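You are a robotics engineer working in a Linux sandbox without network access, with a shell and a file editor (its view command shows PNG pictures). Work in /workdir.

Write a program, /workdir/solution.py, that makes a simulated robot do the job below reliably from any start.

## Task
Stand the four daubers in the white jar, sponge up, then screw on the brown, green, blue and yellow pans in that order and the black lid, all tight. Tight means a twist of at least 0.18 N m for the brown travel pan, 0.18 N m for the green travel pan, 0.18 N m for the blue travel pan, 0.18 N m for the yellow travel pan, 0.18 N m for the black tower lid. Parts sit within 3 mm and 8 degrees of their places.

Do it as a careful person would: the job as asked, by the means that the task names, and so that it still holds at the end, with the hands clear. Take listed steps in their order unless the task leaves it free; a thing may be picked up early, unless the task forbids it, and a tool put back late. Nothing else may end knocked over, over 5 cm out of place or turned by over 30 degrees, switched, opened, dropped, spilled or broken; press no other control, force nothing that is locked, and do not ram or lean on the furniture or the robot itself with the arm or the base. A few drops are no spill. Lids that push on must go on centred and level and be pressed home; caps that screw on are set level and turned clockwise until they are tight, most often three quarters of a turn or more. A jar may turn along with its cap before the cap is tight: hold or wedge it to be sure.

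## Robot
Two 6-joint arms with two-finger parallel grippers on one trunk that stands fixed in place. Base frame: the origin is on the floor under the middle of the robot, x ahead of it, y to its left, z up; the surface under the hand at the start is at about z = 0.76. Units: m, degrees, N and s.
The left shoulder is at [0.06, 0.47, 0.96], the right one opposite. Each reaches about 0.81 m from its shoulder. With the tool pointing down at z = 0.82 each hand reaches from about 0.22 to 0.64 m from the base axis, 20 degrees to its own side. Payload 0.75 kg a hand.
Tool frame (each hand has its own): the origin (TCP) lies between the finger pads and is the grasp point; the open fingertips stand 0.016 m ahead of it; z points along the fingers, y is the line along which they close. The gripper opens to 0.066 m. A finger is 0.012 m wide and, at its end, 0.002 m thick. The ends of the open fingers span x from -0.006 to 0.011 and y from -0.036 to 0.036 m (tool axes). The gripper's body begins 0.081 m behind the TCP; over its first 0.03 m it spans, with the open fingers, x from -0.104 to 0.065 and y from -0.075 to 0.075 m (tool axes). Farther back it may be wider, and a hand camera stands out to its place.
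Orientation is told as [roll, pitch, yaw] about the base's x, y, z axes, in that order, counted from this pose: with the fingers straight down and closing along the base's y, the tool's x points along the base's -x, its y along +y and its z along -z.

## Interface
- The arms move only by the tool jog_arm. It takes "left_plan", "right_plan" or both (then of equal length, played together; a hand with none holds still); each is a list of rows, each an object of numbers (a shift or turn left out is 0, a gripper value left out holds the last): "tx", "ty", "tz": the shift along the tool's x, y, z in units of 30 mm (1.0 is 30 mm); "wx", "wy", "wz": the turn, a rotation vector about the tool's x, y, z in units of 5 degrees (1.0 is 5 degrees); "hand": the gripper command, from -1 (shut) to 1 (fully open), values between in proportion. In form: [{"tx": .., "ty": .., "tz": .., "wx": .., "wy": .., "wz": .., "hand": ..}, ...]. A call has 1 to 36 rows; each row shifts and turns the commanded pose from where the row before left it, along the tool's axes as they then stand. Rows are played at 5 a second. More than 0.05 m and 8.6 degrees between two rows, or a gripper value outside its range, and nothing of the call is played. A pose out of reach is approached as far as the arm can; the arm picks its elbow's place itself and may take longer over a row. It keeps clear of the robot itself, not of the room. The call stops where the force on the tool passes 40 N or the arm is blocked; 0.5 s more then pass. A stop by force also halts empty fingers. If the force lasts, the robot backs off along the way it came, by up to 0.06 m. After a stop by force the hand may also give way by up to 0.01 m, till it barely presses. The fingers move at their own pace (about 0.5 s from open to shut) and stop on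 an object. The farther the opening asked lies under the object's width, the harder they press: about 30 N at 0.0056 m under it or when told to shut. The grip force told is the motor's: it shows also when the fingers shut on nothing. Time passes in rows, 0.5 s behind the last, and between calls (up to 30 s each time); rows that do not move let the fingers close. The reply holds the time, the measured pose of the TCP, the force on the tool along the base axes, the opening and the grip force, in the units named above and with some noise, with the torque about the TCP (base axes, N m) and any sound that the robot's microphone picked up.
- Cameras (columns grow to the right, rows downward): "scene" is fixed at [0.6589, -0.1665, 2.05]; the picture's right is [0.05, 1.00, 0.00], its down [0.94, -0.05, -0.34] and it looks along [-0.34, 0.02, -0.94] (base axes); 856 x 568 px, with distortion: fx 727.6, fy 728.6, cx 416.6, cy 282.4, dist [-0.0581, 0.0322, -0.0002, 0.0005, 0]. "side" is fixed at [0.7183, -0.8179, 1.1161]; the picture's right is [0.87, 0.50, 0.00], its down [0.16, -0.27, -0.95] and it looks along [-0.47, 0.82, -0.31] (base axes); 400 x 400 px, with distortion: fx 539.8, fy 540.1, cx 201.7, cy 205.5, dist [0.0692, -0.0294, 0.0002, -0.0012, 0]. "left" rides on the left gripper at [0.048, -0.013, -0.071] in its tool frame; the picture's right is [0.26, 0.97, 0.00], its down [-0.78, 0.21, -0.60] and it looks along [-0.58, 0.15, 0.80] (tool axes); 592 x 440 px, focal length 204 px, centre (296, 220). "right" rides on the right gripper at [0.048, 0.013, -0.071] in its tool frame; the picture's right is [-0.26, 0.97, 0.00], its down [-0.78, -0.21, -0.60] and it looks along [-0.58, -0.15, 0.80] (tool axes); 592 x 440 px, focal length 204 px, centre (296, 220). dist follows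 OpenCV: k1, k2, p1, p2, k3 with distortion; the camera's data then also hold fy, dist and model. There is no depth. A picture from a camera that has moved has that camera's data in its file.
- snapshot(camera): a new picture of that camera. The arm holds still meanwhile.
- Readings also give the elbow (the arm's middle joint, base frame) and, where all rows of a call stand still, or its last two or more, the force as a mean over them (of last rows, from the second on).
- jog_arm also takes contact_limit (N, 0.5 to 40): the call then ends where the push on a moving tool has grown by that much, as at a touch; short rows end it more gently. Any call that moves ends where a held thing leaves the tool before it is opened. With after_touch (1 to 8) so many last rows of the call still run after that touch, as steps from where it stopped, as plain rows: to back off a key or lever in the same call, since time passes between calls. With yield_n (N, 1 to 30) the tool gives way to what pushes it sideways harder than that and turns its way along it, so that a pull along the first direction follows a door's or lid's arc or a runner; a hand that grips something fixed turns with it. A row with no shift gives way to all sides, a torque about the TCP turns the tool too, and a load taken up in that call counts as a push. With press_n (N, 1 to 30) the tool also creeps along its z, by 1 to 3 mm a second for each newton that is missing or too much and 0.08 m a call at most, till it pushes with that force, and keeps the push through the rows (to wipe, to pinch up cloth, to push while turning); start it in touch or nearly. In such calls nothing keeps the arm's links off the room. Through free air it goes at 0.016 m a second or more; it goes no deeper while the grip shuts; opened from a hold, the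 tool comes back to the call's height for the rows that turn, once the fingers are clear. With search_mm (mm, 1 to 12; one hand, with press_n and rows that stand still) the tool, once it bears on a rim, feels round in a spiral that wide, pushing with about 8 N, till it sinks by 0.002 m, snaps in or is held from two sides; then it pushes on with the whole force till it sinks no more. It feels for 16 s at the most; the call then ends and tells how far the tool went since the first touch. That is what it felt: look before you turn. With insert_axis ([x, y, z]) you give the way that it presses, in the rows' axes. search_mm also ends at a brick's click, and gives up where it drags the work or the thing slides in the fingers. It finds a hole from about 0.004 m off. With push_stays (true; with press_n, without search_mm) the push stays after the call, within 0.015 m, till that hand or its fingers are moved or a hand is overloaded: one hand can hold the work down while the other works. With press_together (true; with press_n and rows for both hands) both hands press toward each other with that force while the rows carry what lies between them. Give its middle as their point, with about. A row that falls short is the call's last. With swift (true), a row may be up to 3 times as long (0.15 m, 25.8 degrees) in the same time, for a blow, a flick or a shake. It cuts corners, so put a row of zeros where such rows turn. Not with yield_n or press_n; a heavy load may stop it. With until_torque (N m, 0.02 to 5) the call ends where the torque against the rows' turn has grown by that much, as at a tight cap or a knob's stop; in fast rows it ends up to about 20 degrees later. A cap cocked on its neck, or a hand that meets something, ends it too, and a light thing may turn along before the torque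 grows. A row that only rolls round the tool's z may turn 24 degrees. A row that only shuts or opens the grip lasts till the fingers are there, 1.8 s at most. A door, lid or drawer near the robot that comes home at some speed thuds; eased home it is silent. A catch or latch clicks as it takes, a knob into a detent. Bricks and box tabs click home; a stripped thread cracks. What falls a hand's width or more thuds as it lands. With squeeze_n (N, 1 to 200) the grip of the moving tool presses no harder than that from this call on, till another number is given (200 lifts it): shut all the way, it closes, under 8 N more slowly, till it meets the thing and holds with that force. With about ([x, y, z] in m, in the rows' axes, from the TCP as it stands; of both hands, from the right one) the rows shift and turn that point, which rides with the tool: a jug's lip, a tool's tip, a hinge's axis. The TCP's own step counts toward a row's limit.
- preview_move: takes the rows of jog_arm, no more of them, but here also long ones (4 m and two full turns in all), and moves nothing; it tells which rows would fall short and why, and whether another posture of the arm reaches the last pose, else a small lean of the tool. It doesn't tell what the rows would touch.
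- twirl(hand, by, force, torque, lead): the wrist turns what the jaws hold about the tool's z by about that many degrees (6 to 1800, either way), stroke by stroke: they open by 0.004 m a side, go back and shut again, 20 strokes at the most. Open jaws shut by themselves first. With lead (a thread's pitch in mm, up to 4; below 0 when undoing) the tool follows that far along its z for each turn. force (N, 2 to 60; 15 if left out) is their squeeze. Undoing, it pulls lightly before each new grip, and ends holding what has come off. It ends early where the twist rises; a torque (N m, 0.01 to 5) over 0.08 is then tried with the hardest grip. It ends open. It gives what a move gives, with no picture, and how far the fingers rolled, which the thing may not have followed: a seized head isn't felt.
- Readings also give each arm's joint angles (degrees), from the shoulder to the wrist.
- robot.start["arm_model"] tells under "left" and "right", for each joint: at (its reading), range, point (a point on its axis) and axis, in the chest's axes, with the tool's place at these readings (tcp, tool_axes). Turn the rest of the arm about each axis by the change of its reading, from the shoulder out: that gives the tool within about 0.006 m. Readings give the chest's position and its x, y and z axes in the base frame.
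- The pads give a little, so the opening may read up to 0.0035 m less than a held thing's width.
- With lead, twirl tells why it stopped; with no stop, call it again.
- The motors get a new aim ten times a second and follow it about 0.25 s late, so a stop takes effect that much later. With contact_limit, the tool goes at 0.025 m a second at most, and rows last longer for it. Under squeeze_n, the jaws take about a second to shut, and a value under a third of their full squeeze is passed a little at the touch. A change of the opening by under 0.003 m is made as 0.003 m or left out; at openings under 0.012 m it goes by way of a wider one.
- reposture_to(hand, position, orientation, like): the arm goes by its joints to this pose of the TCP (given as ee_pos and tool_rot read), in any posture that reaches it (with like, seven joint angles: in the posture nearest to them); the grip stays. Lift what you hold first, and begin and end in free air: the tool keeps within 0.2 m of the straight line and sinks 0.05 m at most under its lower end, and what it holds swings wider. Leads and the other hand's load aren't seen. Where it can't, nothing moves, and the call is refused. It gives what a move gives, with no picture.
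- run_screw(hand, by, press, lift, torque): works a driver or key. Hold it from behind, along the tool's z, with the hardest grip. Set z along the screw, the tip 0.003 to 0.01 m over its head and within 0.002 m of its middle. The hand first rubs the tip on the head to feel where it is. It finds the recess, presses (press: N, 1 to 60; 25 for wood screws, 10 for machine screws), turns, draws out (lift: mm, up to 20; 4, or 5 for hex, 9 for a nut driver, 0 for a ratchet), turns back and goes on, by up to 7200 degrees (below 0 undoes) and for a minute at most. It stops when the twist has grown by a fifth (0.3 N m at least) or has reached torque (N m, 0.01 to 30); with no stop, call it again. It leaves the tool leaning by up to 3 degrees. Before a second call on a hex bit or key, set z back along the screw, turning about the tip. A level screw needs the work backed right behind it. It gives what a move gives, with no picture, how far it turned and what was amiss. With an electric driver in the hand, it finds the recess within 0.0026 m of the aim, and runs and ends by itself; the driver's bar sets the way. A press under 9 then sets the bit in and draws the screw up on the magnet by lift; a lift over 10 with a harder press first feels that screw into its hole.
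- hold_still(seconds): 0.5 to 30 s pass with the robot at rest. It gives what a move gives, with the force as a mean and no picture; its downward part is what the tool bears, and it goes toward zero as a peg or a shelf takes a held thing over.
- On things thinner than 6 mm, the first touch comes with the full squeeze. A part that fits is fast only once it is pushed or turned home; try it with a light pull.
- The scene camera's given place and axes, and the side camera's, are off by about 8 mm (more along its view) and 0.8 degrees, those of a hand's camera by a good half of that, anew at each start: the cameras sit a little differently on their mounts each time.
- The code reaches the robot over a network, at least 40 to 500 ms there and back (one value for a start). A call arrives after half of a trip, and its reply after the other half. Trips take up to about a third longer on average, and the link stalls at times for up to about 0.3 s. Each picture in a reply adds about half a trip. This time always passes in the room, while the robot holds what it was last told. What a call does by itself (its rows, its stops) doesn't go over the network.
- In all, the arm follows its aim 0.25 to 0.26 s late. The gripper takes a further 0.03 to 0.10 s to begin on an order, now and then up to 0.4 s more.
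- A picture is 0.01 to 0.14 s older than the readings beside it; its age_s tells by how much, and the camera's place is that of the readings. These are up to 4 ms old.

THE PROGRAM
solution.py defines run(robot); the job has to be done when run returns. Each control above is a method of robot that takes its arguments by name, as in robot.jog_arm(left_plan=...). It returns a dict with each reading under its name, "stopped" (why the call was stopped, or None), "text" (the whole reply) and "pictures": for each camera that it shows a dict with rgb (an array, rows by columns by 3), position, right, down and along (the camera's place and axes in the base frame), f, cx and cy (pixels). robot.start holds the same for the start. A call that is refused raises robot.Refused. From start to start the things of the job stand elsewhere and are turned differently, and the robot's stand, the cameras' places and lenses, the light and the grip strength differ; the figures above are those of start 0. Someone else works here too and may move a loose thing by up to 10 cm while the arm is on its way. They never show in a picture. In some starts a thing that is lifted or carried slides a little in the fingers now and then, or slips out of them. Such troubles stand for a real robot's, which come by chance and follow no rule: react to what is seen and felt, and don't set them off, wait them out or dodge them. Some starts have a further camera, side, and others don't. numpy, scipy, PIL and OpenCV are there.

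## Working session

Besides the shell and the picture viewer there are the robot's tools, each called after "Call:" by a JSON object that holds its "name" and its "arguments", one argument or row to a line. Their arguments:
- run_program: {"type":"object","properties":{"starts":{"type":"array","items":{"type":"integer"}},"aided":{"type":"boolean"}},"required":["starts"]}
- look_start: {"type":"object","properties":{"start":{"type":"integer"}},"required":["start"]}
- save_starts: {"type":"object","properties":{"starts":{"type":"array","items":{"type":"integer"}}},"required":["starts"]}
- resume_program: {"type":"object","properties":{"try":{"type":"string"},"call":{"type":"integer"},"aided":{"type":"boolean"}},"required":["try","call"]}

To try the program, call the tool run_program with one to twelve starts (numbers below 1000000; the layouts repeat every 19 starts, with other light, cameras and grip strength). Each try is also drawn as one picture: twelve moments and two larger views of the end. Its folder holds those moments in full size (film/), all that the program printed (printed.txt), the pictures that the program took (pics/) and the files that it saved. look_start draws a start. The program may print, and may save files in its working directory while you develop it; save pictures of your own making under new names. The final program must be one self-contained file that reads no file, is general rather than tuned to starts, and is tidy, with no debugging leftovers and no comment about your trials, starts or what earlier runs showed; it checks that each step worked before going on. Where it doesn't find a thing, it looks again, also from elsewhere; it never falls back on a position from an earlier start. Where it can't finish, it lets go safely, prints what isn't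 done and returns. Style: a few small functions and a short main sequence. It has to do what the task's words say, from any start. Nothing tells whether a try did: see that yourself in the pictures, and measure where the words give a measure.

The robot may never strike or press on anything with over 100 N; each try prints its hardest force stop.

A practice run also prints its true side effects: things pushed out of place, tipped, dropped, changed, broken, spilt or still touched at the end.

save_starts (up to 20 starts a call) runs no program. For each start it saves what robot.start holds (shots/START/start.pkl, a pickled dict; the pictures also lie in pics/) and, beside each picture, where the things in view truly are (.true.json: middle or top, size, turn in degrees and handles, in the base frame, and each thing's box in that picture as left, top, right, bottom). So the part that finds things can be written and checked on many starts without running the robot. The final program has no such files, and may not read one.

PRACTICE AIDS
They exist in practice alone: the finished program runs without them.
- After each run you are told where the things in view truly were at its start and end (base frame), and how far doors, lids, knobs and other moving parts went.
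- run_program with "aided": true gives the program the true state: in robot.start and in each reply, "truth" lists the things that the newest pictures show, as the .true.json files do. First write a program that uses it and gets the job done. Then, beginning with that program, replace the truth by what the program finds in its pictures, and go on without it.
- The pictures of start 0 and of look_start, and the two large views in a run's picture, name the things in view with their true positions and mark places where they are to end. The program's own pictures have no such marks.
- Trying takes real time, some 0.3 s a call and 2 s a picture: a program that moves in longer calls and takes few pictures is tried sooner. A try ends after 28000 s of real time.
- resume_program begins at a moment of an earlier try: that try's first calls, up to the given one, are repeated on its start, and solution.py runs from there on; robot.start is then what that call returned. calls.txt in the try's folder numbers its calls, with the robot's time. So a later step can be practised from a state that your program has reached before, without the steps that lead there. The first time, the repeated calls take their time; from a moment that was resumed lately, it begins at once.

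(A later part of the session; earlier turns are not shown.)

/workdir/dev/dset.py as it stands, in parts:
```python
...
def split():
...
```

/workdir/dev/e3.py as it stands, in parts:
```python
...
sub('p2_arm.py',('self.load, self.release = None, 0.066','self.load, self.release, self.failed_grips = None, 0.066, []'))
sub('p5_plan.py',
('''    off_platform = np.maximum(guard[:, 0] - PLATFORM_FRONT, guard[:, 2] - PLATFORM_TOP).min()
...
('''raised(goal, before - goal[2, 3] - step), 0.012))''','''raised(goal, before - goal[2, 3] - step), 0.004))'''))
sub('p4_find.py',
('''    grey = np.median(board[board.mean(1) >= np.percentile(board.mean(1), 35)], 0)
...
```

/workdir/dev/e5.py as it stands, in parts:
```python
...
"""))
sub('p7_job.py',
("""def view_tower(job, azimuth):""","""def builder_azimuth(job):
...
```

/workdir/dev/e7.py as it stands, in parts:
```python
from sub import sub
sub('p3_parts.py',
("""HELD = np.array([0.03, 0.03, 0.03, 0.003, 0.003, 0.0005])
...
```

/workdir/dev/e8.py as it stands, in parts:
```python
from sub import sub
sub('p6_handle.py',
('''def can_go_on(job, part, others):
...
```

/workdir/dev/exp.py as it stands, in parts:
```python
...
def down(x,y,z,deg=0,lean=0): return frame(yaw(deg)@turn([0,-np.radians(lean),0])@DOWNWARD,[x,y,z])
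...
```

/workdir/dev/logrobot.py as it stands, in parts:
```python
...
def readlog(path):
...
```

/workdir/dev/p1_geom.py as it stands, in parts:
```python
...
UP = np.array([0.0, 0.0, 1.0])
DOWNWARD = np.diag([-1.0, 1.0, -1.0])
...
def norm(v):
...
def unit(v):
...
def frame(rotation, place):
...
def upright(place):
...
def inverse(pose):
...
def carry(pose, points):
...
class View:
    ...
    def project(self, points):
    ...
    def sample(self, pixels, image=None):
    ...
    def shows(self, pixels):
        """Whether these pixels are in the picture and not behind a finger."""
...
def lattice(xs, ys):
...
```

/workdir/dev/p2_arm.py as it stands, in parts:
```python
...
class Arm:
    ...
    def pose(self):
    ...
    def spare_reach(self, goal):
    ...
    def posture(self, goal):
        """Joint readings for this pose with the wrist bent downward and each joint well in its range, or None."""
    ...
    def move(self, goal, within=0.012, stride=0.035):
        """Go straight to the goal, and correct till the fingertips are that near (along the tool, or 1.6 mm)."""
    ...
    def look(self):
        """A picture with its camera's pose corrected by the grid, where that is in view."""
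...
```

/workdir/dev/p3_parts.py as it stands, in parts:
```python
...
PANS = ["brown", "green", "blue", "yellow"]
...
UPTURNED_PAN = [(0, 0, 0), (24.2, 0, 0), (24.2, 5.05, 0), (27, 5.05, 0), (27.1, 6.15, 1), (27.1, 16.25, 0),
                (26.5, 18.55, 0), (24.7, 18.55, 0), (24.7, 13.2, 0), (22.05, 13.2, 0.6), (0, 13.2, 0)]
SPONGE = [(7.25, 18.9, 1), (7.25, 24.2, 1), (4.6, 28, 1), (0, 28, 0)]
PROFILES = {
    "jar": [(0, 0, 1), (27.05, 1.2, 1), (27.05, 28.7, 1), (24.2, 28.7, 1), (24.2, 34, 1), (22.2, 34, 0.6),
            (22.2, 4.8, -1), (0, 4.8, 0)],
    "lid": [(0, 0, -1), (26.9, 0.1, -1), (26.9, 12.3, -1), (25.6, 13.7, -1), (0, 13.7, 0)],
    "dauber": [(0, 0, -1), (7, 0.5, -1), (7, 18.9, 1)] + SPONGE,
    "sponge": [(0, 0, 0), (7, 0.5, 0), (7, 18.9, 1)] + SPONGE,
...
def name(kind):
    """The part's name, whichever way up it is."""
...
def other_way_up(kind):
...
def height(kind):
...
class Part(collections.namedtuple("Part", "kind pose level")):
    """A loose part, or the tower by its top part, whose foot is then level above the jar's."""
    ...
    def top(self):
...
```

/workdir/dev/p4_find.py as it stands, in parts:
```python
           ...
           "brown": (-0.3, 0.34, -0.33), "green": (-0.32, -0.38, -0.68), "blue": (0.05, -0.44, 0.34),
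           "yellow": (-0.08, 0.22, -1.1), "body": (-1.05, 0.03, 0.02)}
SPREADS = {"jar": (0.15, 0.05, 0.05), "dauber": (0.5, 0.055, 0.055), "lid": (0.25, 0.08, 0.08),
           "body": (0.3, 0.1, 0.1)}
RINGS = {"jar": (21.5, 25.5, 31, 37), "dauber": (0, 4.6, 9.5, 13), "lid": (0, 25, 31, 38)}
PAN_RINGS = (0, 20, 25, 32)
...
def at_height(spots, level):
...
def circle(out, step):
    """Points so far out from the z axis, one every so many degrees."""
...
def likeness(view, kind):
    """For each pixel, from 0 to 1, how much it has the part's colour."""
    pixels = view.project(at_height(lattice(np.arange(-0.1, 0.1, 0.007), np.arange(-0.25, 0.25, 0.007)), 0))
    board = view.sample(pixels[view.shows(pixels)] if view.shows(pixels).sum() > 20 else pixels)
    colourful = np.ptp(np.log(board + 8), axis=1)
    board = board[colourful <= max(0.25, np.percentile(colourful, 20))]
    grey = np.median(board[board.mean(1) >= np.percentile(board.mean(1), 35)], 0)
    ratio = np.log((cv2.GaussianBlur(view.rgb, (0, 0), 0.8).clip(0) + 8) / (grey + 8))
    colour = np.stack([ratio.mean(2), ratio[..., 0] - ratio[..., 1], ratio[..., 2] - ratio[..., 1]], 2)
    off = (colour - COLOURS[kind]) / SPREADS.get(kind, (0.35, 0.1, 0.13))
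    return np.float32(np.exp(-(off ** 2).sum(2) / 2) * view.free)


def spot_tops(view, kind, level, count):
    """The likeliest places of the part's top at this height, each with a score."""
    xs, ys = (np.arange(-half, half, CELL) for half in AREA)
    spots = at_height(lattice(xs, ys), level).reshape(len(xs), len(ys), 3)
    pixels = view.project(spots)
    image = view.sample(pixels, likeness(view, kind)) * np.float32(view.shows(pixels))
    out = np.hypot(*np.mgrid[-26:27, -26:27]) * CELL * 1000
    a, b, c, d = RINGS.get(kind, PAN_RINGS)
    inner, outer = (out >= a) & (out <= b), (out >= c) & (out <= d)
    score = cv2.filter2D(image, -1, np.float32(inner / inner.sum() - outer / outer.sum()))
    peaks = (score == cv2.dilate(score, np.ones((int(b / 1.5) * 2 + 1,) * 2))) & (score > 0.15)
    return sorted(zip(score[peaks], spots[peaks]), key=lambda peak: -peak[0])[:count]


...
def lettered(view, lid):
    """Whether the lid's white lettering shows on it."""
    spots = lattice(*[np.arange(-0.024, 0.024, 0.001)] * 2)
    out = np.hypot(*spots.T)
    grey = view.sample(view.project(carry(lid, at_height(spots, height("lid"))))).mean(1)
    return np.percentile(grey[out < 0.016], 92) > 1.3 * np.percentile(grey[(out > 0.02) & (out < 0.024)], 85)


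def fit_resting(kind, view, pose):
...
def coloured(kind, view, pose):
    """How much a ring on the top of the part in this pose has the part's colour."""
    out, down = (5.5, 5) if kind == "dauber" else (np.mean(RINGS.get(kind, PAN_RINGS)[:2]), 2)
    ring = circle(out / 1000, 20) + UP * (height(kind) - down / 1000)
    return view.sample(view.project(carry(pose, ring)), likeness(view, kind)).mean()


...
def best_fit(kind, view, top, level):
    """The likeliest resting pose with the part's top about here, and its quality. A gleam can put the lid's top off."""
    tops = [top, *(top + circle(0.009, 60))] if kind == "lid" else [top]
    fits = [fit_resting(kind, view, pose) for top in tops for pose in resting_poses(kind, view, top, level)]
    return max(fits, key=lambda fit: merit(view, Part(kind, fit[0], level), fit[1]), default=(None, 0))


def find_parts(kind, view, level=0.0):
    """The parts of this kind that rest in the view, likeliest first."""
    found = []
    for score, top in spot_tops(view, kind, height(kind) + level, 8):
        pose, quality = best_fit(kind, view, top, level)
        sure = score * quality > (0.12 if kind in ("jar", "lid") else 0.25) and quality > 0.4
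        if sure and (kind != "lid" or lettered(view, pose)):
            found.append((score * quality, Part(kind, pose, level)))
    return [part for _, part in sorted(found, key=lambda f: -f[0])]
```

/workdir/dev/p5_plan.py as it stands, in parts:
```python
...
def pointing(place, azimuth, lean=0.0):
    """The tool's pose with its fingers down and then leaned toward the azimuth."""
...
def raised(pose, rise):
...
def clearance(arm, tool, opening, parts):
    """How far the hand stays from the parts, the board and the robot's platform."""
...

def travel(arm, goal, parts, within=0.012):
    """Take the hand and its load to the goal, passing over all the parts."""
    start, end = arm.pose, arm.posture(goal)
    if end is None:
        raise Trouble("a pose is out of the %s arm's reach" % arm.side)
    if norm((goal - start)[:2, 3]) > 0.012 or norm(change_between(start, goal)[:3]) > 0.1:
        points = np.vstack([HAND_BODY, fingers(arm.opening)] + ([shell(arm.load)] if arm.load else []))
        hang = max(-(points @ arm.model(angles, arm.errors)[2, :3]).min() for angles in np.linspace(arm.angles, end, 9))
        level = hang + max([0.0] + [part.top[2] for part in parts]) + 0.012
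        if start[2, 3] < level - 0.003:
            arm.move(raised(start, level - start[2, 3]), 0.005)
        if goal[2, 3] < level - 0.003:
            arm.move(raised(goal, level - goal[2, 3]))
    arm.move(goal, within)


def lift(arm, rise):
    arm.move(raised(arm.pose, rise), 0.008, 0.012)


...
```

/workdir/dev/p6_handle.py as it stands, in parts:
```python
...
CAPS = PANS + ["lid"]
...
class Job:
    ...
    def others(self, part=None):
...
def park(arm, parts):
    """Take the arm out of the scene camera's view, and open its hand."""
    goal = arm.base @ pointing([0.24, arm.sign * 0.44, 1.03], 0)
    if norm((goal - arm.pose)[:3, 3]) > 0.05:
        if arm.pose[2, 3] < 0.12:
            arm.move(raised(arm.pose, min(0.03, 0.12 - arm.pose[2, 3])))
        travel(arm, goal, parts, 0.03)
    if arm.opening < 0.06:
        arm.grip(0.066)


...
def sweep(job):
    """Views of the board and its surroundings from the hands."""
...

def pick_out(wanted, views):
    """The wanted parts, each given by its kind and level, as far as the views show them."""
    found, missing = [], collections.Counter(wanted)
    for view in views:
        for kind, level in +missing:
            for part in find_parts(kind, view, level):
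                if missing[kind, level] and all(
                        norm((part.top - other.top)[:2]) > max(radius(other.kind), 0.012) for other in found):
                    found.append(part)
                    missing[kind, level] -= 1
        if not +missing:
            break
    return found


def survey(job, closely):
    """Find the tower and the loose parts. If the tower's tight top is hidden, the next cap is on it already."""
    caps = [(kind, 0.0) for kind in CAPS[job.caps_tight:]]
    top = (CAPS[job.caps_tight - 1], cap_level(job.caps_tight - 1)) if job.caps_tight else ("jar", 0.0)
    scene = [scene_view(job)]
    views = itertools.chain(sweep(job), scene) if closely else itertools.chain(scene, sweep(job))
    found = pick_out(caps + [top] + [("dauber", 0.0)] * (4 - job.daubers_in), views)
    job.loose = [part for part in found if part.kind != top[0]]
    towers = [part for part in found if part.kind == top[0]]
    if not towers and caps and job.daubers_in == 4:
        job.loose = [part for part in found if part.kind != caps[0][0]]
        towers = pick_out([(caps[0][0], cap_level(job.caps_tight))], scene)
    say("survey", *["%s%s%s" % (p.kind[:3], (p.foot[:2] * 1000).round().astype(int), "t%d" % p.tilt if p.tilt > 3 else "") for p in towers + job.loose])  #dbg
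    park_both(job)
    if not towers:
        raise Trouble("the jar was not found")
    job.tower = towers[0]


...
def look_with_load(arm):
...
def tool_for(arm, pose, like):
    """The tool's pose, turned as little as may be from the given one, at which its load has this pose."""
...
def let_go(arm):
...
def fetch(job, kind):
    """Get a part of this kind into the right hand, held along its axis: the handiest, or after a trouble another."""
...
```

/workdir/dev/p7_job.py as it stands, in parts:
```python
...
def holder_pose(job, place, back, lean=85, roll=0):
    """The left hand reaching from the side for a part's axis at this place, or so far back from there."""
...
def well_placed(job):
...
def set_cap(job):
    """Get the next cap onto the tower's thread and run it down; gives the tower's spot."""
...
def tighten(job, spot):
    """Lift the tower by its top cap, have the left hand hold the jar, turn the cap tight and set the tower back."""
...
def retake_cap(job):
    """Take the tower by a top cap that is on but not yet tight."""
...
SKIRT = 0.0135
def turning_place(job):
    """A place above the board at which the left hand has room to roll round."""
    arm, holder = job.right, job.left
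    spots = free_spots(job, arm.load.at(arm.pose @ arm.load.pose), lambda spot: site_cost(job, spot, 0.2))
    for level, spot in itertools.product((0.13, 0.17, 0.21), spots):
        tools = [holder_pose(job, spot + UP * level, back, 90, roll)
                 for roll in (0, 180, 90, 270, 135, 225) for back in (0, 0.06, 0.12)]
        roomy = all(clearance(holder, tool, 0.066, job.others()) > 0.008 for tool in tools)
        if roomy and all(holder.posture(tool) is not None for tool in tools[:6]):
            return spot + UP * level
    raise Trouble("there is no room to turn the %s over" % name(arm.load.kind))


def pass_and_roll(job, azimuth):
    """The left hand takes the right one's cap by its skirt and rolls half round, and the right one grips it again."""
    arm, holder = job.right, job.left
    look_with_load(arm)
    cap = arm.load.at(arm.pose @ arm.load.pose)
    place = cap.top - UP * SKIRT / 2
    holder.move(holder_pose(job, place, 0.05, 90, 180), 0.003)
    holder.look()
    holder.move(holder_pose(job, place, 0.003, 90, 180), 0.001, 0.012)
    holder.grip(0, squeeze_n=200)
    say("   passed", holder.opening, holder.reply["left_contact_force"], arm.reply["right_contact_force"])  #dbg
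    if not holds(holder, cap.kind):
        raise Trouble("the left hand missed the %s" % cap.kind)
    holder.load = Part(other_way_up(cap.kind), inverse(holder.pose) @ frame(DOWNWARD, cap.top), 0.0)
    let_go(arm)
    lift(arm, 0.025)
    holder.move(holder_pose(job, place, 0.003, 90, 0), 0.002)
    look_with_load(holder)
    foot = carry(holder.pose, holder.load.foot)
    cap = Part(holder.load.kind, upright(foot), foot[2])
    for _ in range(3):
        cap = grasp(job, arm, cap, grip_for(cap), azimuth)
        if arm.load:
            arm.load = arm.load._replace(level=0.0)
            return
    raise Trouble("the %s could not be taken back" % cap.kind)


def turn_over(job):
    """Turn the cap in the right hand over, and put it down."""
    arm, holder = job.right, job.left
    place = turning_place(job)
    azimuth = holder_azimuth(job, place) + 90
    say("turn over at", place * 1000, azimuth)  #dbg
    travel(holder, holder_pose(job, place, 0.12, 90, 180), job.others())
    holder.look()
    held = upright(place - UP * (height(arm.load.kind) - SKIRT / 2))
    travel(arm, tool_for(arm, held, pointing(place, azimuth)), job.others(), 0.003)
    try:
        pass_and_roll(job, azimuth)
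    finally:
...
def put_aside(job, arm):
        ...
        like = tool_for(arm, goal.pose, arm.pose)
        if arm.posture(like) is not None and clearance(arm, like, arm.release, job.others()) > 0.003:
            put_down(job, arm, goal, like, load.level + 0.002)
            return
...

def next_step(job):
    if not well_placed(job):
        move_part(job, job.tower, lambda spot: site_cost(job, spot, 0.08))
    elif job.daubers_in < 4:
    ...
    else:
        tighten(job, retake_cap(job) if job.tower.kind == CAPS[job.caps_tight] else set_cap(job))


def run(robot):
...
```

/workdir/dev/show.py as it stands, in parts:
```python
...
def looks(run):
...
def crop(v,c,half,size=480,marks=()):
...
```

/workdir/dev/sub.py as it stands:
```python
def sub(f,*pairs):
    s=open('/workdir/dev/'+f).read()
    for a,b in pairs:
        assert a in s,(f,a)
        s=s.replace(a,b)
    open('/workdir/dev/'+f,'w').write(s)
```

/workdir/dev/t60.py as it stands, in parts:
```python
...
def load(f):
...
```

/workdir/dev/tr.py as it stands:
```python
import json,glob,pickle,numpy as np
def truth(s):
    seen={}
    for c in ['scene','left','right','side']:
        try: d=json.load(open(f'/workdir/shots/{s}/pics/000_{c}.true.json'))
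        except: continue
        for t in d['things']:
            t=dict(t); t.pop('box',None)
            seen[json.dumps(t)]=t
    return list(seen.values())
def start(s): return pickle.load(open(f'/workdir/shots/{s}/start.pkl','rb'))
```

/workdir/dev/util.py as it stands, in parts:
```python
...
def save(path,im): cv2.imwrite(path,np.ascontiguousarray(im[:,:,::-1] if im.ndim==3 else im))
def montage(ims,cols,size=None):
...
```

```bash
cd /workdir/dev; cat > uset.py <<'E'
"""views with the known places of upturned caps"""
from show import *; import glob,pickle,os
def build(run):
    L=readlog('/workdir/runs/'+run); V=looks(run); out=[]; n=0; parts=None; scene=None; fresh=False
    for name_,kw,r in L:
        if name_=='note' and 'parts' in kw:
            parts=[Part(*p) for p in kw['parts']]; scene=kw.get('scene',scene); fresh=True
        if name_=='jog_arm' and 'squeeze_n' in kw: fresh=False
        if name_=='snapshot':
            n+=1; v=V[n]
            if fresh:
                if v.cam=='scene':
                    if scene is None: continue
                    v.pose=scene
                v.parts=parts; v.id='%s:%d'%(run[4:],n); v.rgb=v.rgb.astype(np.float16); out.append(v)
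    return out
def uset():
    for f in sorted(glob.glob('/tmp/uset/*.pkl')):
        for v in pickle.load(open(f,'rb')):
            v.rgb=v.rgb.astype(np.float32); yield v
def visible(v,p):
    ring=carry(p.pose,circle(.027,20)+UP*height(p.kind))
    return v.shows(v.project(ring)).mean()>.9 and carry(inverse(v.pose),p.top)[2]>.03
if __name__=='__main__':
    os.makedirs('/tmp/uset',exist_ok=True)
    for r in sys.argv[1:]:
        vs=build(r); pickle.dump(vs,open('/tmp/uset/%s.pkl'%r,'wb')); print(r,len(vs))
E
python uset.py $(cd ../runs; ls -d 062_*); cat > t77.py <<'E'
from uset import *
rows={}
for v in uset():
    for p in v.parts:
        if p.kind!=name(p.kind) and visible(v,p):
            d=norm(v.pose[:3,3]-p.top); key='s' if v.cam=='scene' else 'n' if d<.15 else None
            if key: rows.setdefault((name(p.kind),key),{}).setdefault(v.id.split(':')[0],crop(v,p.top,.04,180))
ims=[]
for k in CAPS:
    for key in 'ns':
        r=list(rows.get((k,key),{}).values())[:7]; ims+=r+[np.zeros((180,180,3),'u1')]*(7-len(r))
save('/tmp/a.png',montage(ims,7))
E
python t77.py
```

```text
062_start0 21
062_start12 21
062_start17 22
062_start29 21
062_start3 20
062_start300 19
062_start309 8
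062_start7 20
```

View /tmp/a.png

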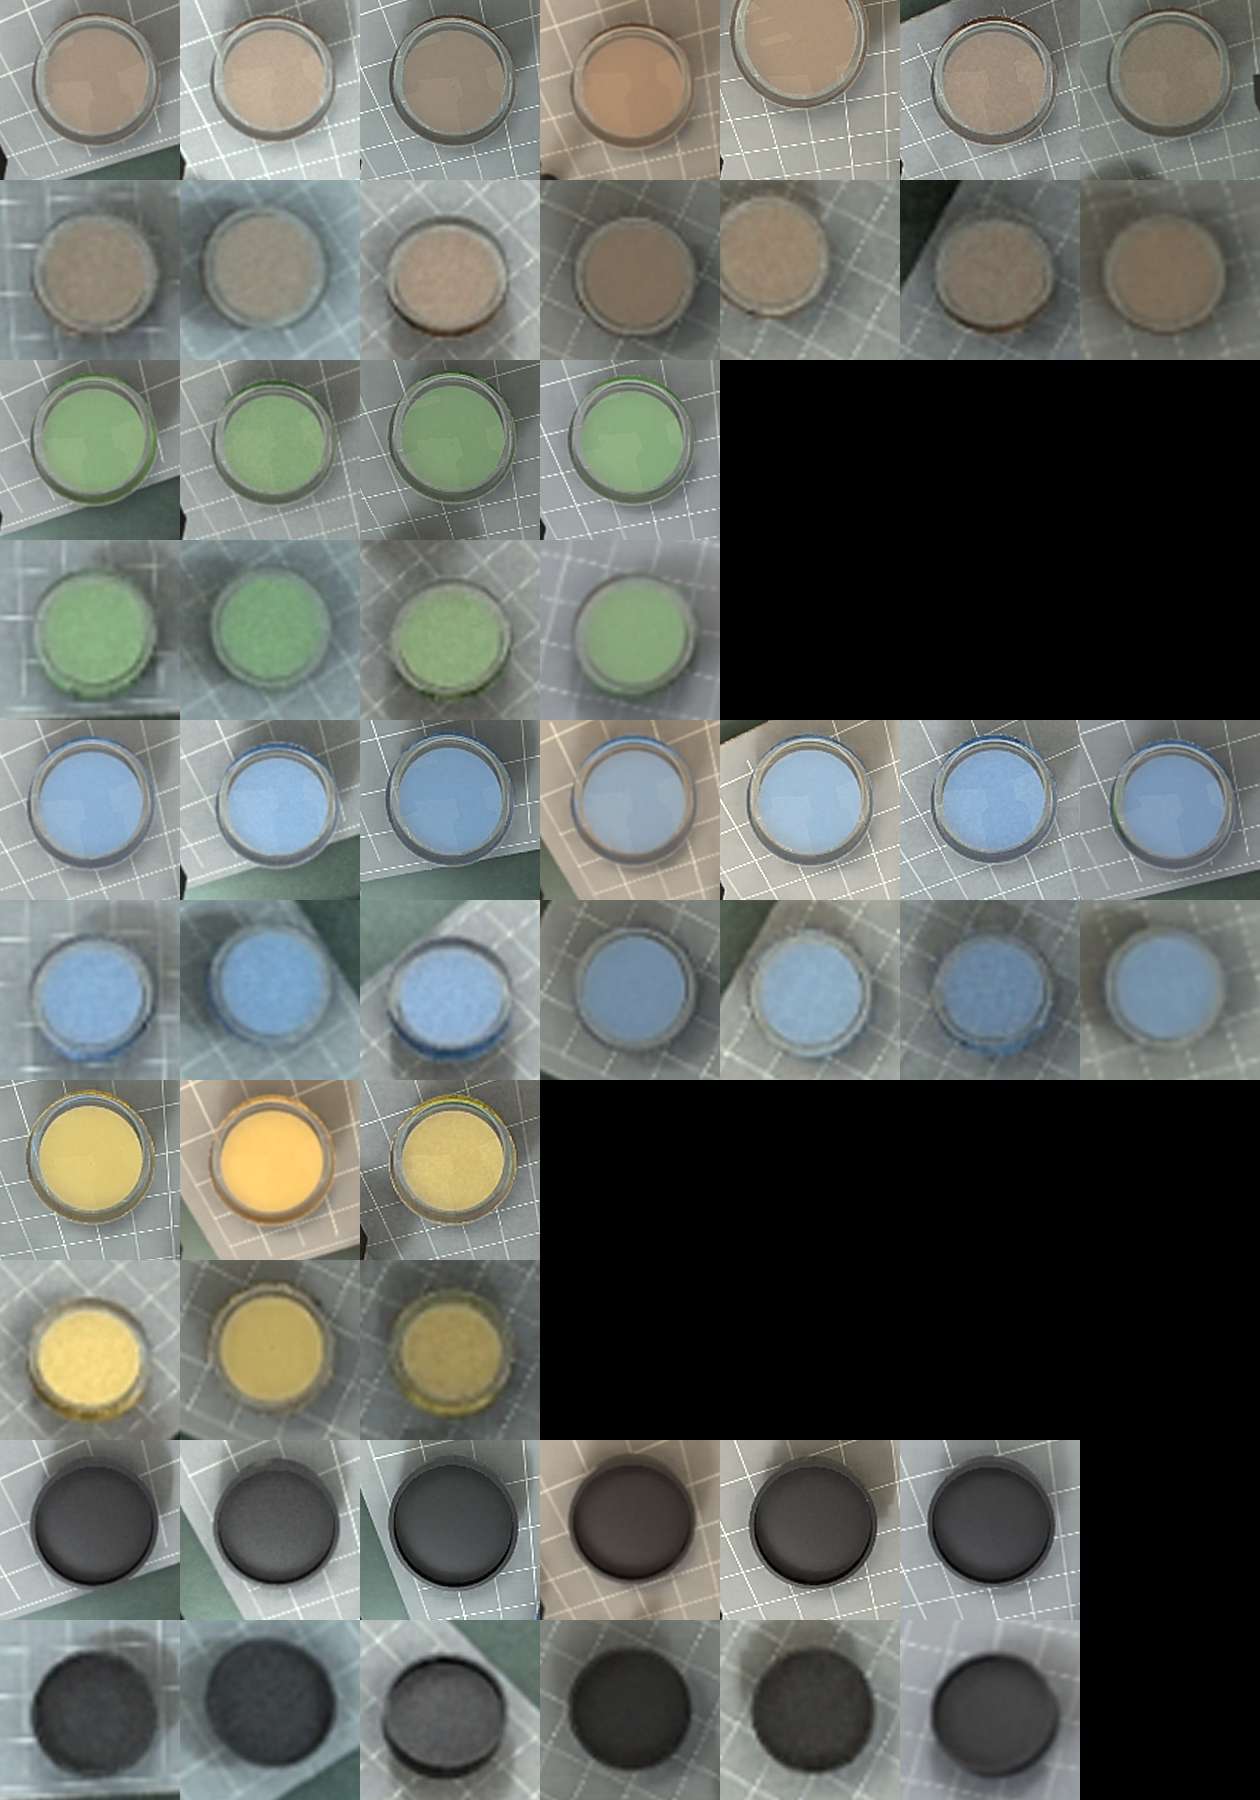

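```bash
cd /workdir/dev; cat > t78.py <<'E'
from uset import *
import p3_parts
def colour_img(view):
    pixels = view.project(at_height(lattice(np.arange(-0.1, 0.1, 0.007), np.arange(-0.25, 0.25, 0.007)), 0))
    board = view.sample(pixels[view.shows(pixels)] if view.shows(pixels).sum() > 20 else pixels)
    colourful = np.ptp(np.log(board + 8), axis=1)
    board = board[colourful <= max(0.25, np.percentile(colourful, 20))]
    grey = np.median(board[board.mean(1) >= np.percentile(board.mean(1), 35)], 0)
    ratio = np.log((cv2.GaussianBlur(view.rgb, (0, 0), 0.8).clip(0) + 8) / (grey + 8))
    return np.float32(np.stack([ratio.mean(2), ratio[..., 0] - ratio[..., 1], ratio[..., 2] - ratio[..., 1]], 2))
if __name__=='__main__':
    C={}; items=[]
    for v in uset():
        im=colour_img(v)
        for p in v.parts:
            if name(p.kind) in CAPS and visible(v,p) and not (v.id.startswith('start3:') and 'brown' in p.kind):
                c=np.median(v.sample(v.project(carry(p.pose,circle(.008 if 'lid' not in p.kind else .019,20)+UP*.014)),im),0)
                C.setdefault((name(p.kind),p.kind!=name(p.kind),v.cam=='scene'),[]).append(c)
                if p.kind!=name(p.kind) and 'lid' not in p.kind and v.cam!='scene' and norm(v.pose[:3,3]-p.top)<.26 and len(items)<60: items.append((v,p))
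    np.set_printoptions(precision=2)
    for k in sorted(C): a=np.array(C[k]); print(k,len(a),np.median(a,0),np.percentile(a,3,axis=0),np.percentile(a,97,axis=0))
    for z in (13.2,12,11,10,9):
        row=[]
        for r in (21.5,22,22.5,23,23.5):
            prof=[(0, 0, 0), (24.2, 0, 0), (24.2, 5.05, 0), (27, 5.05, 0), (27.1, 6.15, 1), (27.1, 16.25, 0),(26.5, 18.55, 0), (24.7, 18.55, 0), (24.7, z, 0), (r, z, 0.6), (0, z, 0)]
            for c in PANS: PROFILES['upturned '+c]=prof
            row.append(np.mean([fit_resting(p.kind,v,p.pose)[1] for v,p in items]))
        print(z,np.array(row))
E
python t78.py
```

```text
('blue', False, False) 9 [ 0.04 -0.44  0.32] [-0.04 -0.45  0.31] [ 0.07 -0.43  0.33]
('blue', False, True) 16 [ 0.05 -0.45  0.33] [-0.   -0.45  0.32] [ 0.08 -0.43  0.35]
('blue', True, False) 30 [ 0.01 -0.16  0.17] [-0.07 -0.18  0.03] [ 0.19 -0.01  0.18]
('blue', True, True) 22 [ 0.07 -0.16  0.17] [-0.08 -0.17  0.16] [ 0.14 -0.14  0.19]
('brown', True, False) 30 [-0.11  0.13 -0.11] [-0.28  0.08 -0.13] [-0.03  0.14 -0.07]
('brown', True, True) 33 [-0.11  0.13 -0.11] [-0.22  0.02 -0.12] [-0.05  0.14 -0.03]
('green', False, False) 19 [-0.25 -0.38 -0.68] [-0.43 -0.39 -0.7 ] [-0.19 -0.35 -0.65]
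('green', False, True) 20 [-0.33 -0.37 -0.69] [-0.38 -0.4  -0.7 ] [-0.19 -0.36 -0.67]
('green', True, False) 20 [-0.11 -0.14 -0.26] [-0.25 -0.18 -0.29] [ 0.05 -0.04 -0.19]
('green', True, True) 16 [-0.11 -0.15 -0.28] [-0.13 -0.16 -0.29] [-0.07 -0.14 -0.25]
('lid', False, False) 19 [-0.76  0.03  0.01] [-0.9  -0.   -0.04] [0.48 0.05 0.03]
('lid', False, True) 32 [-0.78  0.04  0.  ] [-0.96  0.03 -0.01] [-0.69  0.05  0.02]
('lid', True, False) 22 [-0.91  0.02  0.01] [-1.1  0.  -0. ] [-0.6   0.07  0.03]
('lid', True, True) 6 [-0.92  0.04  0.  ] [-0.96  0.02 -0.01] [-0.63  0.05  0.03]
('yellow', False, False) 24 [-0.04  0.2  -1.08] [-0.19  0.16 -1.11] [ 0.03  0.21 -0.48]
('yellow', False, True) 32 [-0.12  0.21 -1.1 ] [-0.16  0.2  -1.14] [-0.06  0.23 -1.08]
('yellow', True, False) 14 [ 0.12  0.14 -0.44] [ 0.01  0.1  -0.46] [ 0.37  0.15 -0.24]
('yellow', True, True) 6 [ 0.18  0.14 -0.44] [ 0.02  0.13 -0.45] [ 0.21  0.15 -0.43]
13.2 [0.67 0.91 0.93 0.86 0.67]
12 [0.53 0.83 0.95 0.9  0.72]
11 [0.37 0.68 0.9  0.87 0.76]
10 [0.3  0.51 0.77 0.81 0.73]
9 [0.3  0.44 0.72 0.77 0.69]
```

```bash
cd /workdir/dev; python - <<'E'
from sub import sub
sub('p3_parts.py',('(24.7, 13.2, 0), (22.05, 13.2, 0.6), (0, 13.2, 0)]','(24.7, 12.3, 0), (22.4, 12.3, 0.6), (0, 12.3, 0)]'))
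sub('p4_find.py',
('''           "yellow": (-0.08, 0.22, -1.1), "body": (-1.05, 0.03, 0.02)}
SPREADS = {"jar": (0.15, 0.05, 0.05), "dauber": (0.5, 0.055, 0.055), "lid": (0.25, 0.08, 0.08),
           "body": (0.3, 0.1, 0.1)}
''','''           "yellow": (-0.08, 0.22, -1.1), "body": (-1.05, 0.03, 0.02), "upturned lid": (-0.9, 0.03, 0.01),
           "upturned brown": (-0.11, 0.13, -0.11), "upturned green": (-0.11, -0.15, -0.27),
           "upturned blue": (0.04, -0.16, 0.17), "upturned yellow": (0.15, 0.14, -0.44)}
SPREADS = {"jar": (0.15, 0.05, 0.05), "dauber": (0.5, 0.055, 0.055), "lid": (0.25, 0.08, 0.08),
           "body": (0.3, 0.1, 0.1), "upturned lid": (0.3, 0.08, 0.08),
           **{pan: (0.35, 0.1, 0.13) for pan in PANS}, **{"upturned " + pan: (0.3, 0.045, 0.055) for pan in PANS}}
'''),
('SPREADS.get(kind, (0.35, 0.1, 0.13))','SPREADS[kind]'),
('a, b, c, d = RINGS.get(kind, PAN_RINGS)','a, b, c, d = RINGS.get(name(kind), PAN_RINGS)'),
('np.mean(RINGS.get(kind, PAN_RINGS)[:2])','np.mean(RINGS.get(name(kind), PAN_RINGS)[:2])'),
('''if kind == "lid" else [top]''','''if name(kind) == "lid" else [top]'''),
('''(kind != "lid" or lettered(view, pose))''','''(name(kind) != "lid" or lettered(view, pose) == (kind == "lid"))'''))
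E
cat > t79.py <<'E'
from uset import *
import collections
hit=collections.Counter(); tot=collections.Counter(); err=[]
for v in uset():
    for k in CAPS:
        u='upturned '+k; truth=[p for p in v.parts if p.kind==u]
        found=find_parts(u,v)
        for f in found:
            if not any(norm(f.top-p.top)<.02 for p in truth): print('FALSE',v.id,v.cam,u,f.top*1e3,'q%.2f'%fit_resting(u,v,f.pose)[1],[p.kind for p in v.parts if norm(p.top-f.top)<.02])
        for p in truth:
            if any(norm(f.top-p.top)<.02 for f in find_parts(k,v)): print('AS UPRIGHT',v.id,k)
            if visible(v,p):
                key=(k,v.cam=='scene'); tot[key]+=1; g=[f for f in found[:1] if norm(f.top-p.top)<.02]; hit[key]+=bool(g)
                if not g: print('miss',v.id,v.cam,u,'d%.2f'%norm(v.pose[:3,3]-p.top),[(round(float(s),2),round(best_fit(u,v,t,0)[1],2)) for s,t in spot_tops(v,u,height(u),8) if norm(t-p.top)<.02])
for k in sorted(tot): print(k,hit[k],tot[k])
E
time python t79.py
```

```text
miss start0:39 right upturned green d0.36 [(0.18, 0.58)]
miss start0:40 right upturned green d0.34 [(0.3, 0.61)]
miss start0:41 right upturned green d0.36 [(0.2, 0.58)]
AS UPRIGHT start0:48 lid
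miss start0:48 right upturned lid d0.13 [(0.79, 0.84)]
miss start12:29 right upturned green d0.37 []
AS UPRIGHT start12:50 lid
miss start12:50 right upturned lid d0.15 [(0.82, 0.85)]
miss start17:38 left upturned green d0.21 []
miss start17:49 right upturned green d0.39 []
AS UPRIGHT start17:56 lid
miss start17:56 right upturned lid d0.14 [(0.78, 0.91)]
FALSE start29:22 scene upturned brown [-22.1 -22.3  18.5] q1.00 []
miss start29:22 scene upturned brown d0.97 []
FALSE start29:31 scene upturned brown [-21.9 -22.1  18.5] q1.00 []
miss start29:31 scene upturned brown d0.97 []
FALSE start29:42 scene upturned brown [-13.8 -20.   18.5] q1.00 []
miss start29:42 scene upturned brown d0.97 []
AS UPRIGHT start29:50 lid
miss start29:50 right upturned lid d0.14 [(0.77, 0.94)]
FALSE start29:51 scene upturned brown [-13.8 -20.   18.5] q1.00 []
miss start29:51 scene upturned brown d0.97 []
FALSE start29:52 right upturned brown [-13.8 -19.1  18.5] q0.73 []
FALSE start29:54 right upturned brown [-14.2 -19.6  18.5] q1.00 []
FALSE start29:55 right upturned brown [-13.8 -19.4  18.5] q0.86 []
FALSE start29:56 left upturned brown [-13.7 -20.4  18.5] q0.92 []
miss start29:56 left upturned brown d0.33 []
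FALSE start29:58 left upturned brown [-14.2 -19.9  18.5] q0.99 []
AS UPRIGHT start3:42 lid
miss start3:42 right upturned lid d0.14 [(0.8, 0.99)]
miss start3:47 right upturned lid d0.31 []
miss start300:43 right upturned yellow d0.43 []
miss start7:36 left upturned blue d0.20 []
miss start7:42 right upturned green d0.34 []
miss start7:42 right upturned blue d0.44 []
AS UPRIGHT start7:49 lid
miss start7:49 right upturned lid d0.14 [(0.86, 0.98)]
('blue', False) 28 30
('blue', True) 22 22
('brown', False) 35 36
('brown', True) 34 38
('green', False) 13 20
('green', True) 16 16
('lid', False) 15 22
('lid', True) 6 6
('yellow', False) 13 14
('yellow', True) 6 6
real	1m30.626s
user	1m23.040s
sys	0m2.741s
```

```bash
cd /workdir/dev; cat dset.py | head -40; cat bench2.py | head -40; ls /tmp/set | head -3; ls /tmp/set | wc -l; ls /workdir/shots | wc -l
```

```text
from show import *; import pickle,os
def split():
    D=pickle.load(open('/tmp/set.pkl','rb')); os.makedirs('/tmp/set',exist_ok=True)
    for i,d in enumerate(D): pickle.dump(d,open('/tmp/set/%d.pkl'%i,'wb'))
    os.remove('/tmp/set.pkl')
def get(i):
    tag,hand,v,T=pickle.load(open('/tmp/set/%d.pkl'%i,'rb')); sh_=v.rgb.shape[:2]
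    v.rgb=v.rgb.astype('f4'); v.free=np.unpackbits(v.free)[:sh_[0]*sh_[1]].reshape(sh_).astype(bool); return tag,hand,v,T
NSET=1736
def colours(view):
    pixels = view.project(at_height(lattice(np.arange(-0.1, 0.1, 0.007), np.arange(-0.25, 0.25, 0.007)), 0))
    board = view.sample(pixels[view.shows(pixels)] if view.shows(pixels).sum() > 20 else pixels)
    colourful = np.ptp(np.log(board + 8), axis=1)
    board = board[colourful <= max(0.25, np.percentile(colourful, 20))]
    grey = np.median(board[board.mean(1) >= np.percentile(board.mean(1), 35)], 0)
    ratio = np.log((cv2.GaussianBlur(view.rgb, (0, 0), 0.8).clip(0) + 8) / (grey + 8))
    return np.float32(np.stack([ratio.mean(2), ratio[..., 0] - ratio[..., 1], ratio[..., 2] - ratio[..., 1]], 2))
if __name__=='__main__': split()
import sys; args=sys.argv[1:]; sys.argv=sys.argv[:1]
from bench import *; import os,json
from tr import truth
S=[int(a) for a in args] or sorted(int(d) for d in os.listdir('/workdir/shots'))
for s in S:
    st=pickle.load(open(f'/workdir/shots/{s}/start.pkl','rb')); v=View(st['pictures']['scene']); B=find_board(v)
    T=t2.boardpose(s)
    if B is None or norm((B-T)[:2,3])>.04 or abs(np.degrees(turn_of(B[:3,:3]@T[:3,:3].T)[2]))>3: print(s,'BOARD',B is not None and (B-T)[:2,3]); continue
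    v.truth=json.load(open(f'/workdir/shots/{s}/pics/000_scene.true.json'))['things']; check(v,T,'start %d (%d)'%(s,s%19),0)
print(N)
0.pkl
1.pkl
10.pkl
1736
99
```

```bash
cd /workdir/dev; cat > t80.py <<'E'
from uset import *; from dset import get,NSET
def feats(view,lid):
    spots = lattice(*[np.arange(-0.024, 0.024, 0.001)] * 2)
    out = np.hypot(*spots.T)
    grey = view.sample(view.project(carry(lid, at_height(spots, height("lid"))))).mean(1)
    inner=grey[out<.016]
    return np.percentile(inner, 92)/np.percentile(grey[(out > 0.02) & (out < 0.024)], 85), np.percentile(inner,92)/np.percentile(inner,35), np.percentile(inner,92)/np.percentile(grey[out<.02],50)
R=[]
for v in uset():
    for p in v.parts:
        if name(p.kind)=='lid' and visible(v,p):
            pose,q=fit_resting('lid',v,p.pose)
            if q>.4: R.append((p.kind=='lid',v.cam=='scene',norm(v.pose[:3,3]-p.top),*feats(v,pose)))
tag,hand,v,T=get(0); print(tag,hand,T if len(str(T))<600 else str(T)[:600])
pickle.dump(R,open('/tmp/R.pkl','wb'))
np.set_printoptions(precision=2)
R=np.array(R,float)
for up in (1,0):
    for sc in (0,1):
        a=R[(R[:,0]==up)&(R[:,1]==sc)]; print(up,sc,len(a),np.percentile(a[:,3:],[0,10,50,90,100],axis=0).T)
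E
python t80.py
```

```text
s0 0 [('jar', array([-0. ,  0.1,  0. ]), 0, 0.0), ('dauber', array([-0.1, -0. ,  0. ]), 0, 0.0), ('dauber', array([0.1, 0.2, 0. ]), 0, -0.006000000000000005), ('dauber', array([ 0. , -0.1,  0. ]), 0, 0.0), ('dauber', array([-0. ,  0.2,  0. ]), 0, 0.0), ('brown', array([ 0.1, -0.2,  0. ]), 0, 0.0), ('green', array([0.1, 0. , 0. ]), 0, 0.0), ('blue', array([-0.1, -0.1,  0. ]), 0, 0.0), ('yellow', array([-0.1,  0.2,  0. ]), 0, 0.0), ('lid', array([-0. , -0.3,  0. ]), 12, -0.008000000000000007)]
1 0 19 [[0.98 1.03 2.57 3.33 3.46]
 [1.03 1.27 2.91 3.56 3.9 ]
 [1.02 1.21 2.83 3.49 3.82]]
1 1 32 [[2.43 2.48 2.62 2.8  2.88]
 [2.5  2.56 2.71 2.89 2.96]
 [2.47 2.51 2.68 2.86 2.92]]
0 0 22 [[1.01 1.07 1.17 1.4  1.43]
 [1.03 1.03 1.12 1.19 1.19]
 [1.03 1.04 1.12 1.18 1.18]]
0 1 6 [[1.07 1.08 1.14 1.17 1.18]
 [1.04 1.05 1.05 1.08 1.09]
 [1.05 1.05 1.06 1.09 1.1 ]]
```

```bash
cd /workdir/dev; cat > t81.py <<'E'
from uset import *; from dset import get,NSET
def feats(view,lid):
    spots = lattice(*[np.arange(-0.024, 0.024, 0.001)] * 2)
    out = np.hypot(*spots.T)
    grey = view.sample(view.project(carry(lid, at_height(spots, height("lid"))))).mean(1)
    inner=grey[out<.016]
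    return np.percentile(inner, 92)/np.percentile(grey[(out > 0.02) & (out < 0.024)], 85), np.percentile(inner,92)/np.percentile(inner,35)
R=[]
for i in range(NSET):
    tag,hand,v,T=get(i)
    for k,pl,tilt,z in T:
        if k=='lid':
            p=Part('lid',upright(np.r_[pl[:2],max(z,-.006) if tilt<3 else 0]),0)
            if visible(v,p):
                pose,q=fit_resting('lid',v,p.pose)
                if q>.4: R.append((i,hand,norm(v.pose[:3,3]-p.top),*feats(v,pose)))
R=np.array(R,float); np.set_printoptions(precision=2); print(len(R),(R[:,3]>1.3).sum())
print(R[(R[:,3]>1.3)&(R[:,4]<1.5)])
E
time python t81.py
```

```text
660 585
[[ 103.      1.      0.33    1.32    1.34]
 [ 242.      1.      0.32    1.31    1.35]
 [1302.      1.      0.24    1.42    1.43]
 [1304.      1.      0.24    1.41    1.42]
 [1483.      1.      0.22    1.44    1.5 ]
 [1485.      1.      0.22    1.38    1.44]
 [1490.      1.      0.22    1.39    1.44]]
real	0m14.976s
user	0m8.277s
sys	0m2.136s
```

```bash
cd /workdir/dev; python - <<'E'
from sub import sub
sub('p4_find.py',
('''    return np.percentile(grey[out < 0.016], 92) > 1.3 * np.percentile(grey[(out > 0.02) & (out < 0.024)], 85)
''','''    between, letters = np.percentile(grey[out < 0.016], (35, 92))
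    return letters > 1.3 * max(between, np.percentile(grey[(out > 0.02) & (out < 0.024)], 85))
'''))
sub('p5_plan.py',
('''def travel(arm, goal, parts, within=0.012):''','''def drawn_in(arm, goal):
    """The goal, brought nearer to the shoulder if it is at the end of the arm's reach."""
    inward = unit((arm.shoulder - goal[:3, 3]) * [1, 1, 0])
    return upright(inward * 1.3 * max(0.008 - arm.spare_reach(goal), 0)) @ goal


def travel(arm, goal, parts, within=0.012):'''),
('arm.move(raised(start, level - start[2, 3]), 0.005)','arm.move(drawn_in(arm, raised(start, level - start[2, 3])), 0.005)'),
('arm.move(raised(goal, level - goal[2, 3]))','arm.move(drawn_in(arm, raised(goal, level - goal[2, 3])))'),
('    arm.move(raised(arm.pose, rise), 0.008, 0.012)','    arm.move(drawn_in(arm, raised(arm.pose, rise)), 0.008, 0.012)'))
sub('p6_handle.py',
('arm.move(raised(arm.pose, min(0.03, 0.12 - arm.pose[2, 3])))','arm.move(drawn_in(arm, raised(arm.pose, min(0.03, 0.12 - arm.pose[2, 3]))))'),
('''def pick_out(wanted, views):
    """The wanted parts, each given by its kind and level, as far as the views show them."""
    found, missing = [], collections.Counter(wanted)
''','''def pick_out(wanted, views, known=()):
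    """The known parts and the wanted ones, each given by its kind and level, as far as the views show them."""
    found, missing = list(known), collections.Counter(wanted)
'''),
('''    """Find the tower and the loose parts. If the tower's tight top is hidden, the next cap is on it already."""
''','''    """Find the tower and the loose parts.

    If the tower's tight top is hidden, the next cap is on it already. A cap that is not seen may be upside down.
    """
'''),
('''    views = itertools.chain(sweep(job), scene) if closely else itertools.chain(scene, sweep(job))
    found = pick_out(caps + [top] + [("dauber", 0.0)] * (4 - job.daubers_in), views)
''','''    views, again = itertools.tee(itertools.chain(*((sweep(job), scene) if closely else (scene, sweep(job)))))
    found = pick_out(caps + [top] + [("dauber", 0.0)] * (4 - job.daubers_in), views)
    unseen = [(other_way_up(kind), 0.0) for kind, _ in caps if all(part.kind != kind for part in found)]
    found = pick_out(unseen, again, found)
'''),
('if part.kind != caps[0][0]]','if name(part.kind) != caps[0][0]]'))
sub('p7_job.py',
('''    holder.load = Part(other_way_up(cap.kind), inverse(holder.pose) @ frame(DOWNWARD, cap.top), 0.0)
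    let_go(arm)
    lift(arm, 0.025)
    holder.move(holder_pose(job, place, 0.003, 90, 0), 0.002)
    look_with_load(holder)
''','''    holder.load = Part(name(cap.kind), inverse(holder.pose) @ frame(DOWNWARD, cap.top), 0.0)
    let_go(arm)
    lift(arm, 0.025)
    holder.move(holder_pose(job, place, 0.003, 90, 0), 0.002)
'''),
('''def turn_over(job):
    """Turn the cap in the right hand over, and put it down."""
    arm, holder = job.right, job.left
''','''def turn_over(job, kind):
    """Fetch this upturned cap, turn it the right way up and put it down."""
    arm, holder = job.right, job.left
    fetch(job, kind)
'''),
('''    travel(holder, holder_pose(job, place, 0.12, 90, 180), job.others())
    holder.look()
    held = upright(place - UP * (height(arm.load.kind) - SKIRT / 2))
    travel(arm, tool_for(arm, held, pointing(place, azimuth)), job.others(), 0.003)
''','''    held = upright(place - UP * (height(kind) - SKIRT / 2))
    travel(arm, tool_for(arm, held, pointing(place, azimuth)), job.others(), 0.003)
    travel(holder, holder_pose(job, place, 0.14, 90, 180), job.others())
    holder.look()
'''),
('for back in (0, 0.06, 0.12)]','for back in (0, 0.07, 0.14)]'),
('''        if arm.posture(like) is not None and clearance(arm, like, arm.release, job.others()) > 0.003:
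''','''        handy = arm.spare_reach(like) > 0.04 and arm.posture(like) is not None
        if handy and clearance(arm, like, arm.release, job.others()) > 0.003:
'''),
('''def next_step(job):
    if not well_placed(job):''','''def next_step(job):
    cap = CAPS[job.caps_tight]
    if not well_placed(job):'''),
('''    else:
        tighten(job, retake_cap(job) if job.tower.kind == CAPS[job.caps_tight] else set_cap(job))
''','''    elif any(part.kind == other_way_up(cap) for part in job.loose):
        turn_over(job, other_way_up(cap))
    else:
        tighten(job, retake_cap(job) if job.tower.kind == cap else set_cap(job))
'''))
E
cat > t82.py <<'E'
from uset import *; from dset import get,NSET
import collections
n=0;c=collections.Counter()
for i in range(int(sys.argv[1]),NSET,8):
    tag,hand,v,T=get(i); n+=1
    for k in CAPS:
        u='upturned '+k
        for f in find_parts(u,v):
            near=[t[0] for t in T if norm(t[1][:2]-f.top[:2])<.025]
            c[k,hand,tuple(near)]+=1
            if not near: print(i,tag,hand,u,f.top*1e3,'q%.2f'%fit_resting(u,v,f.pose)[1],'c%.2f'%coloured(u,v,f.pose))
print(n,c)
E
(python t82.py 0 > /tmp/f0.txt &  python t82.py 3 > /tmp/f3.txt; wait); tail -25 /tmp/f0.txt; tail -12 /tmp/f3.txt; cat t36.py | head -50
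```

```text
8 s8 0 upturned lid [-207.1  342.6    7.7] q0.34 c0.68
217 Counter({('lid', 0, ()): 1, ('lid', 1, ('lid',)): 1})
243 032_start1:80 1 upturned lid [-168.8   18.9    7.7] q0.54 c0.69
217 Counter({('lid', 1, ()): 1})
"""offline plan check on true layouts"""
from p7_job import *; import pickle,json,time,t2,sys
from tr import *
class R: pass
def kindof(n): return next((k for k in ('jar','lid','dauber','brown','green','blue','yellow') if k in n and ('travel' in n or 'dauber' in n or 'tower' in n)),None)
def mkjob(s):
    r=R(); r.start=pickle.load(open(f'/workdir/shots/{s}/start.pkl','rb')); job=Job(r); B=t2.boardpose(s)
    job.left.base=job.right.base=inverse(B); parts=[]
    for t in truth(s):
        k=kindof(t['name'])
        if not k: continue
        c=carry(inverse(B),t['centre'])
        R_=lying(180 if t['centre'][0]<.35 else 0) if t['tilt']>45 else np.eye(3)
        parts.append(Part(k,frame(R_,c-R_[:,2]*height(k)/2),0.))
    job.tower=next(p for p in parts if p.kind=='jar'); job.loose=[p for p in parts if p is not job.tower]; return job
import p6_handle,p7_job
def fake_take(job,arm,part,grip,az): job.replace(part,None); arm.load=part; arm.g=grip; return part
def fake_put(job,arm,goal,like):
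    if job.tower is None: job.tower=goal
    else: job.loose.append(goal)
    arm.load=None
    print(' [%s %s%d %s R%.2f]'%(goal.kind[:3],arm.side[0],arm.g.lean,(goal.foot[:2]*1e3).astype(int),norm((goal.foot-job.right.shoulder)[:2])),end='')
p6_handle.take=fake_take; p6_handle.park=lambda *a:None; p6_handle.put_down=fake_put; p6_handle.say=lambda *a:None
def play(job):
    t0=time.time()
    try:
        for i in range(5):
            if not well_placed(job): move_part(job, job.tower, lambda spot: site_cost(job, spot, 0.08))
        if not well_placed(job): raise Trouble('not placed')
        for k in ['dauber']*4+CAPS:
            if not any(p.kind==k for p in job.loose): continue
            fetch(job,k); job.right.load=None
            if k!='dauber': l=cap_level(CAPS.index(k)); job.tower=Part(k,upright(job.tower.foot+UP*l),l)
    except Trouble as e: print(' TROUBLE',e,end='')
    print(' %.0fs'%(time.time()-t0),flush=True)
if __name__=='__main__':
  for s in map(int,sys.argv[1:]) if sys.argv[1:] else range(19):
    job=mkjob(s); print(s,len(job.loose),'R%.2f'%norm((job.tower.foot-job.right.shoulder)[:2]),end=''); play(job)
```

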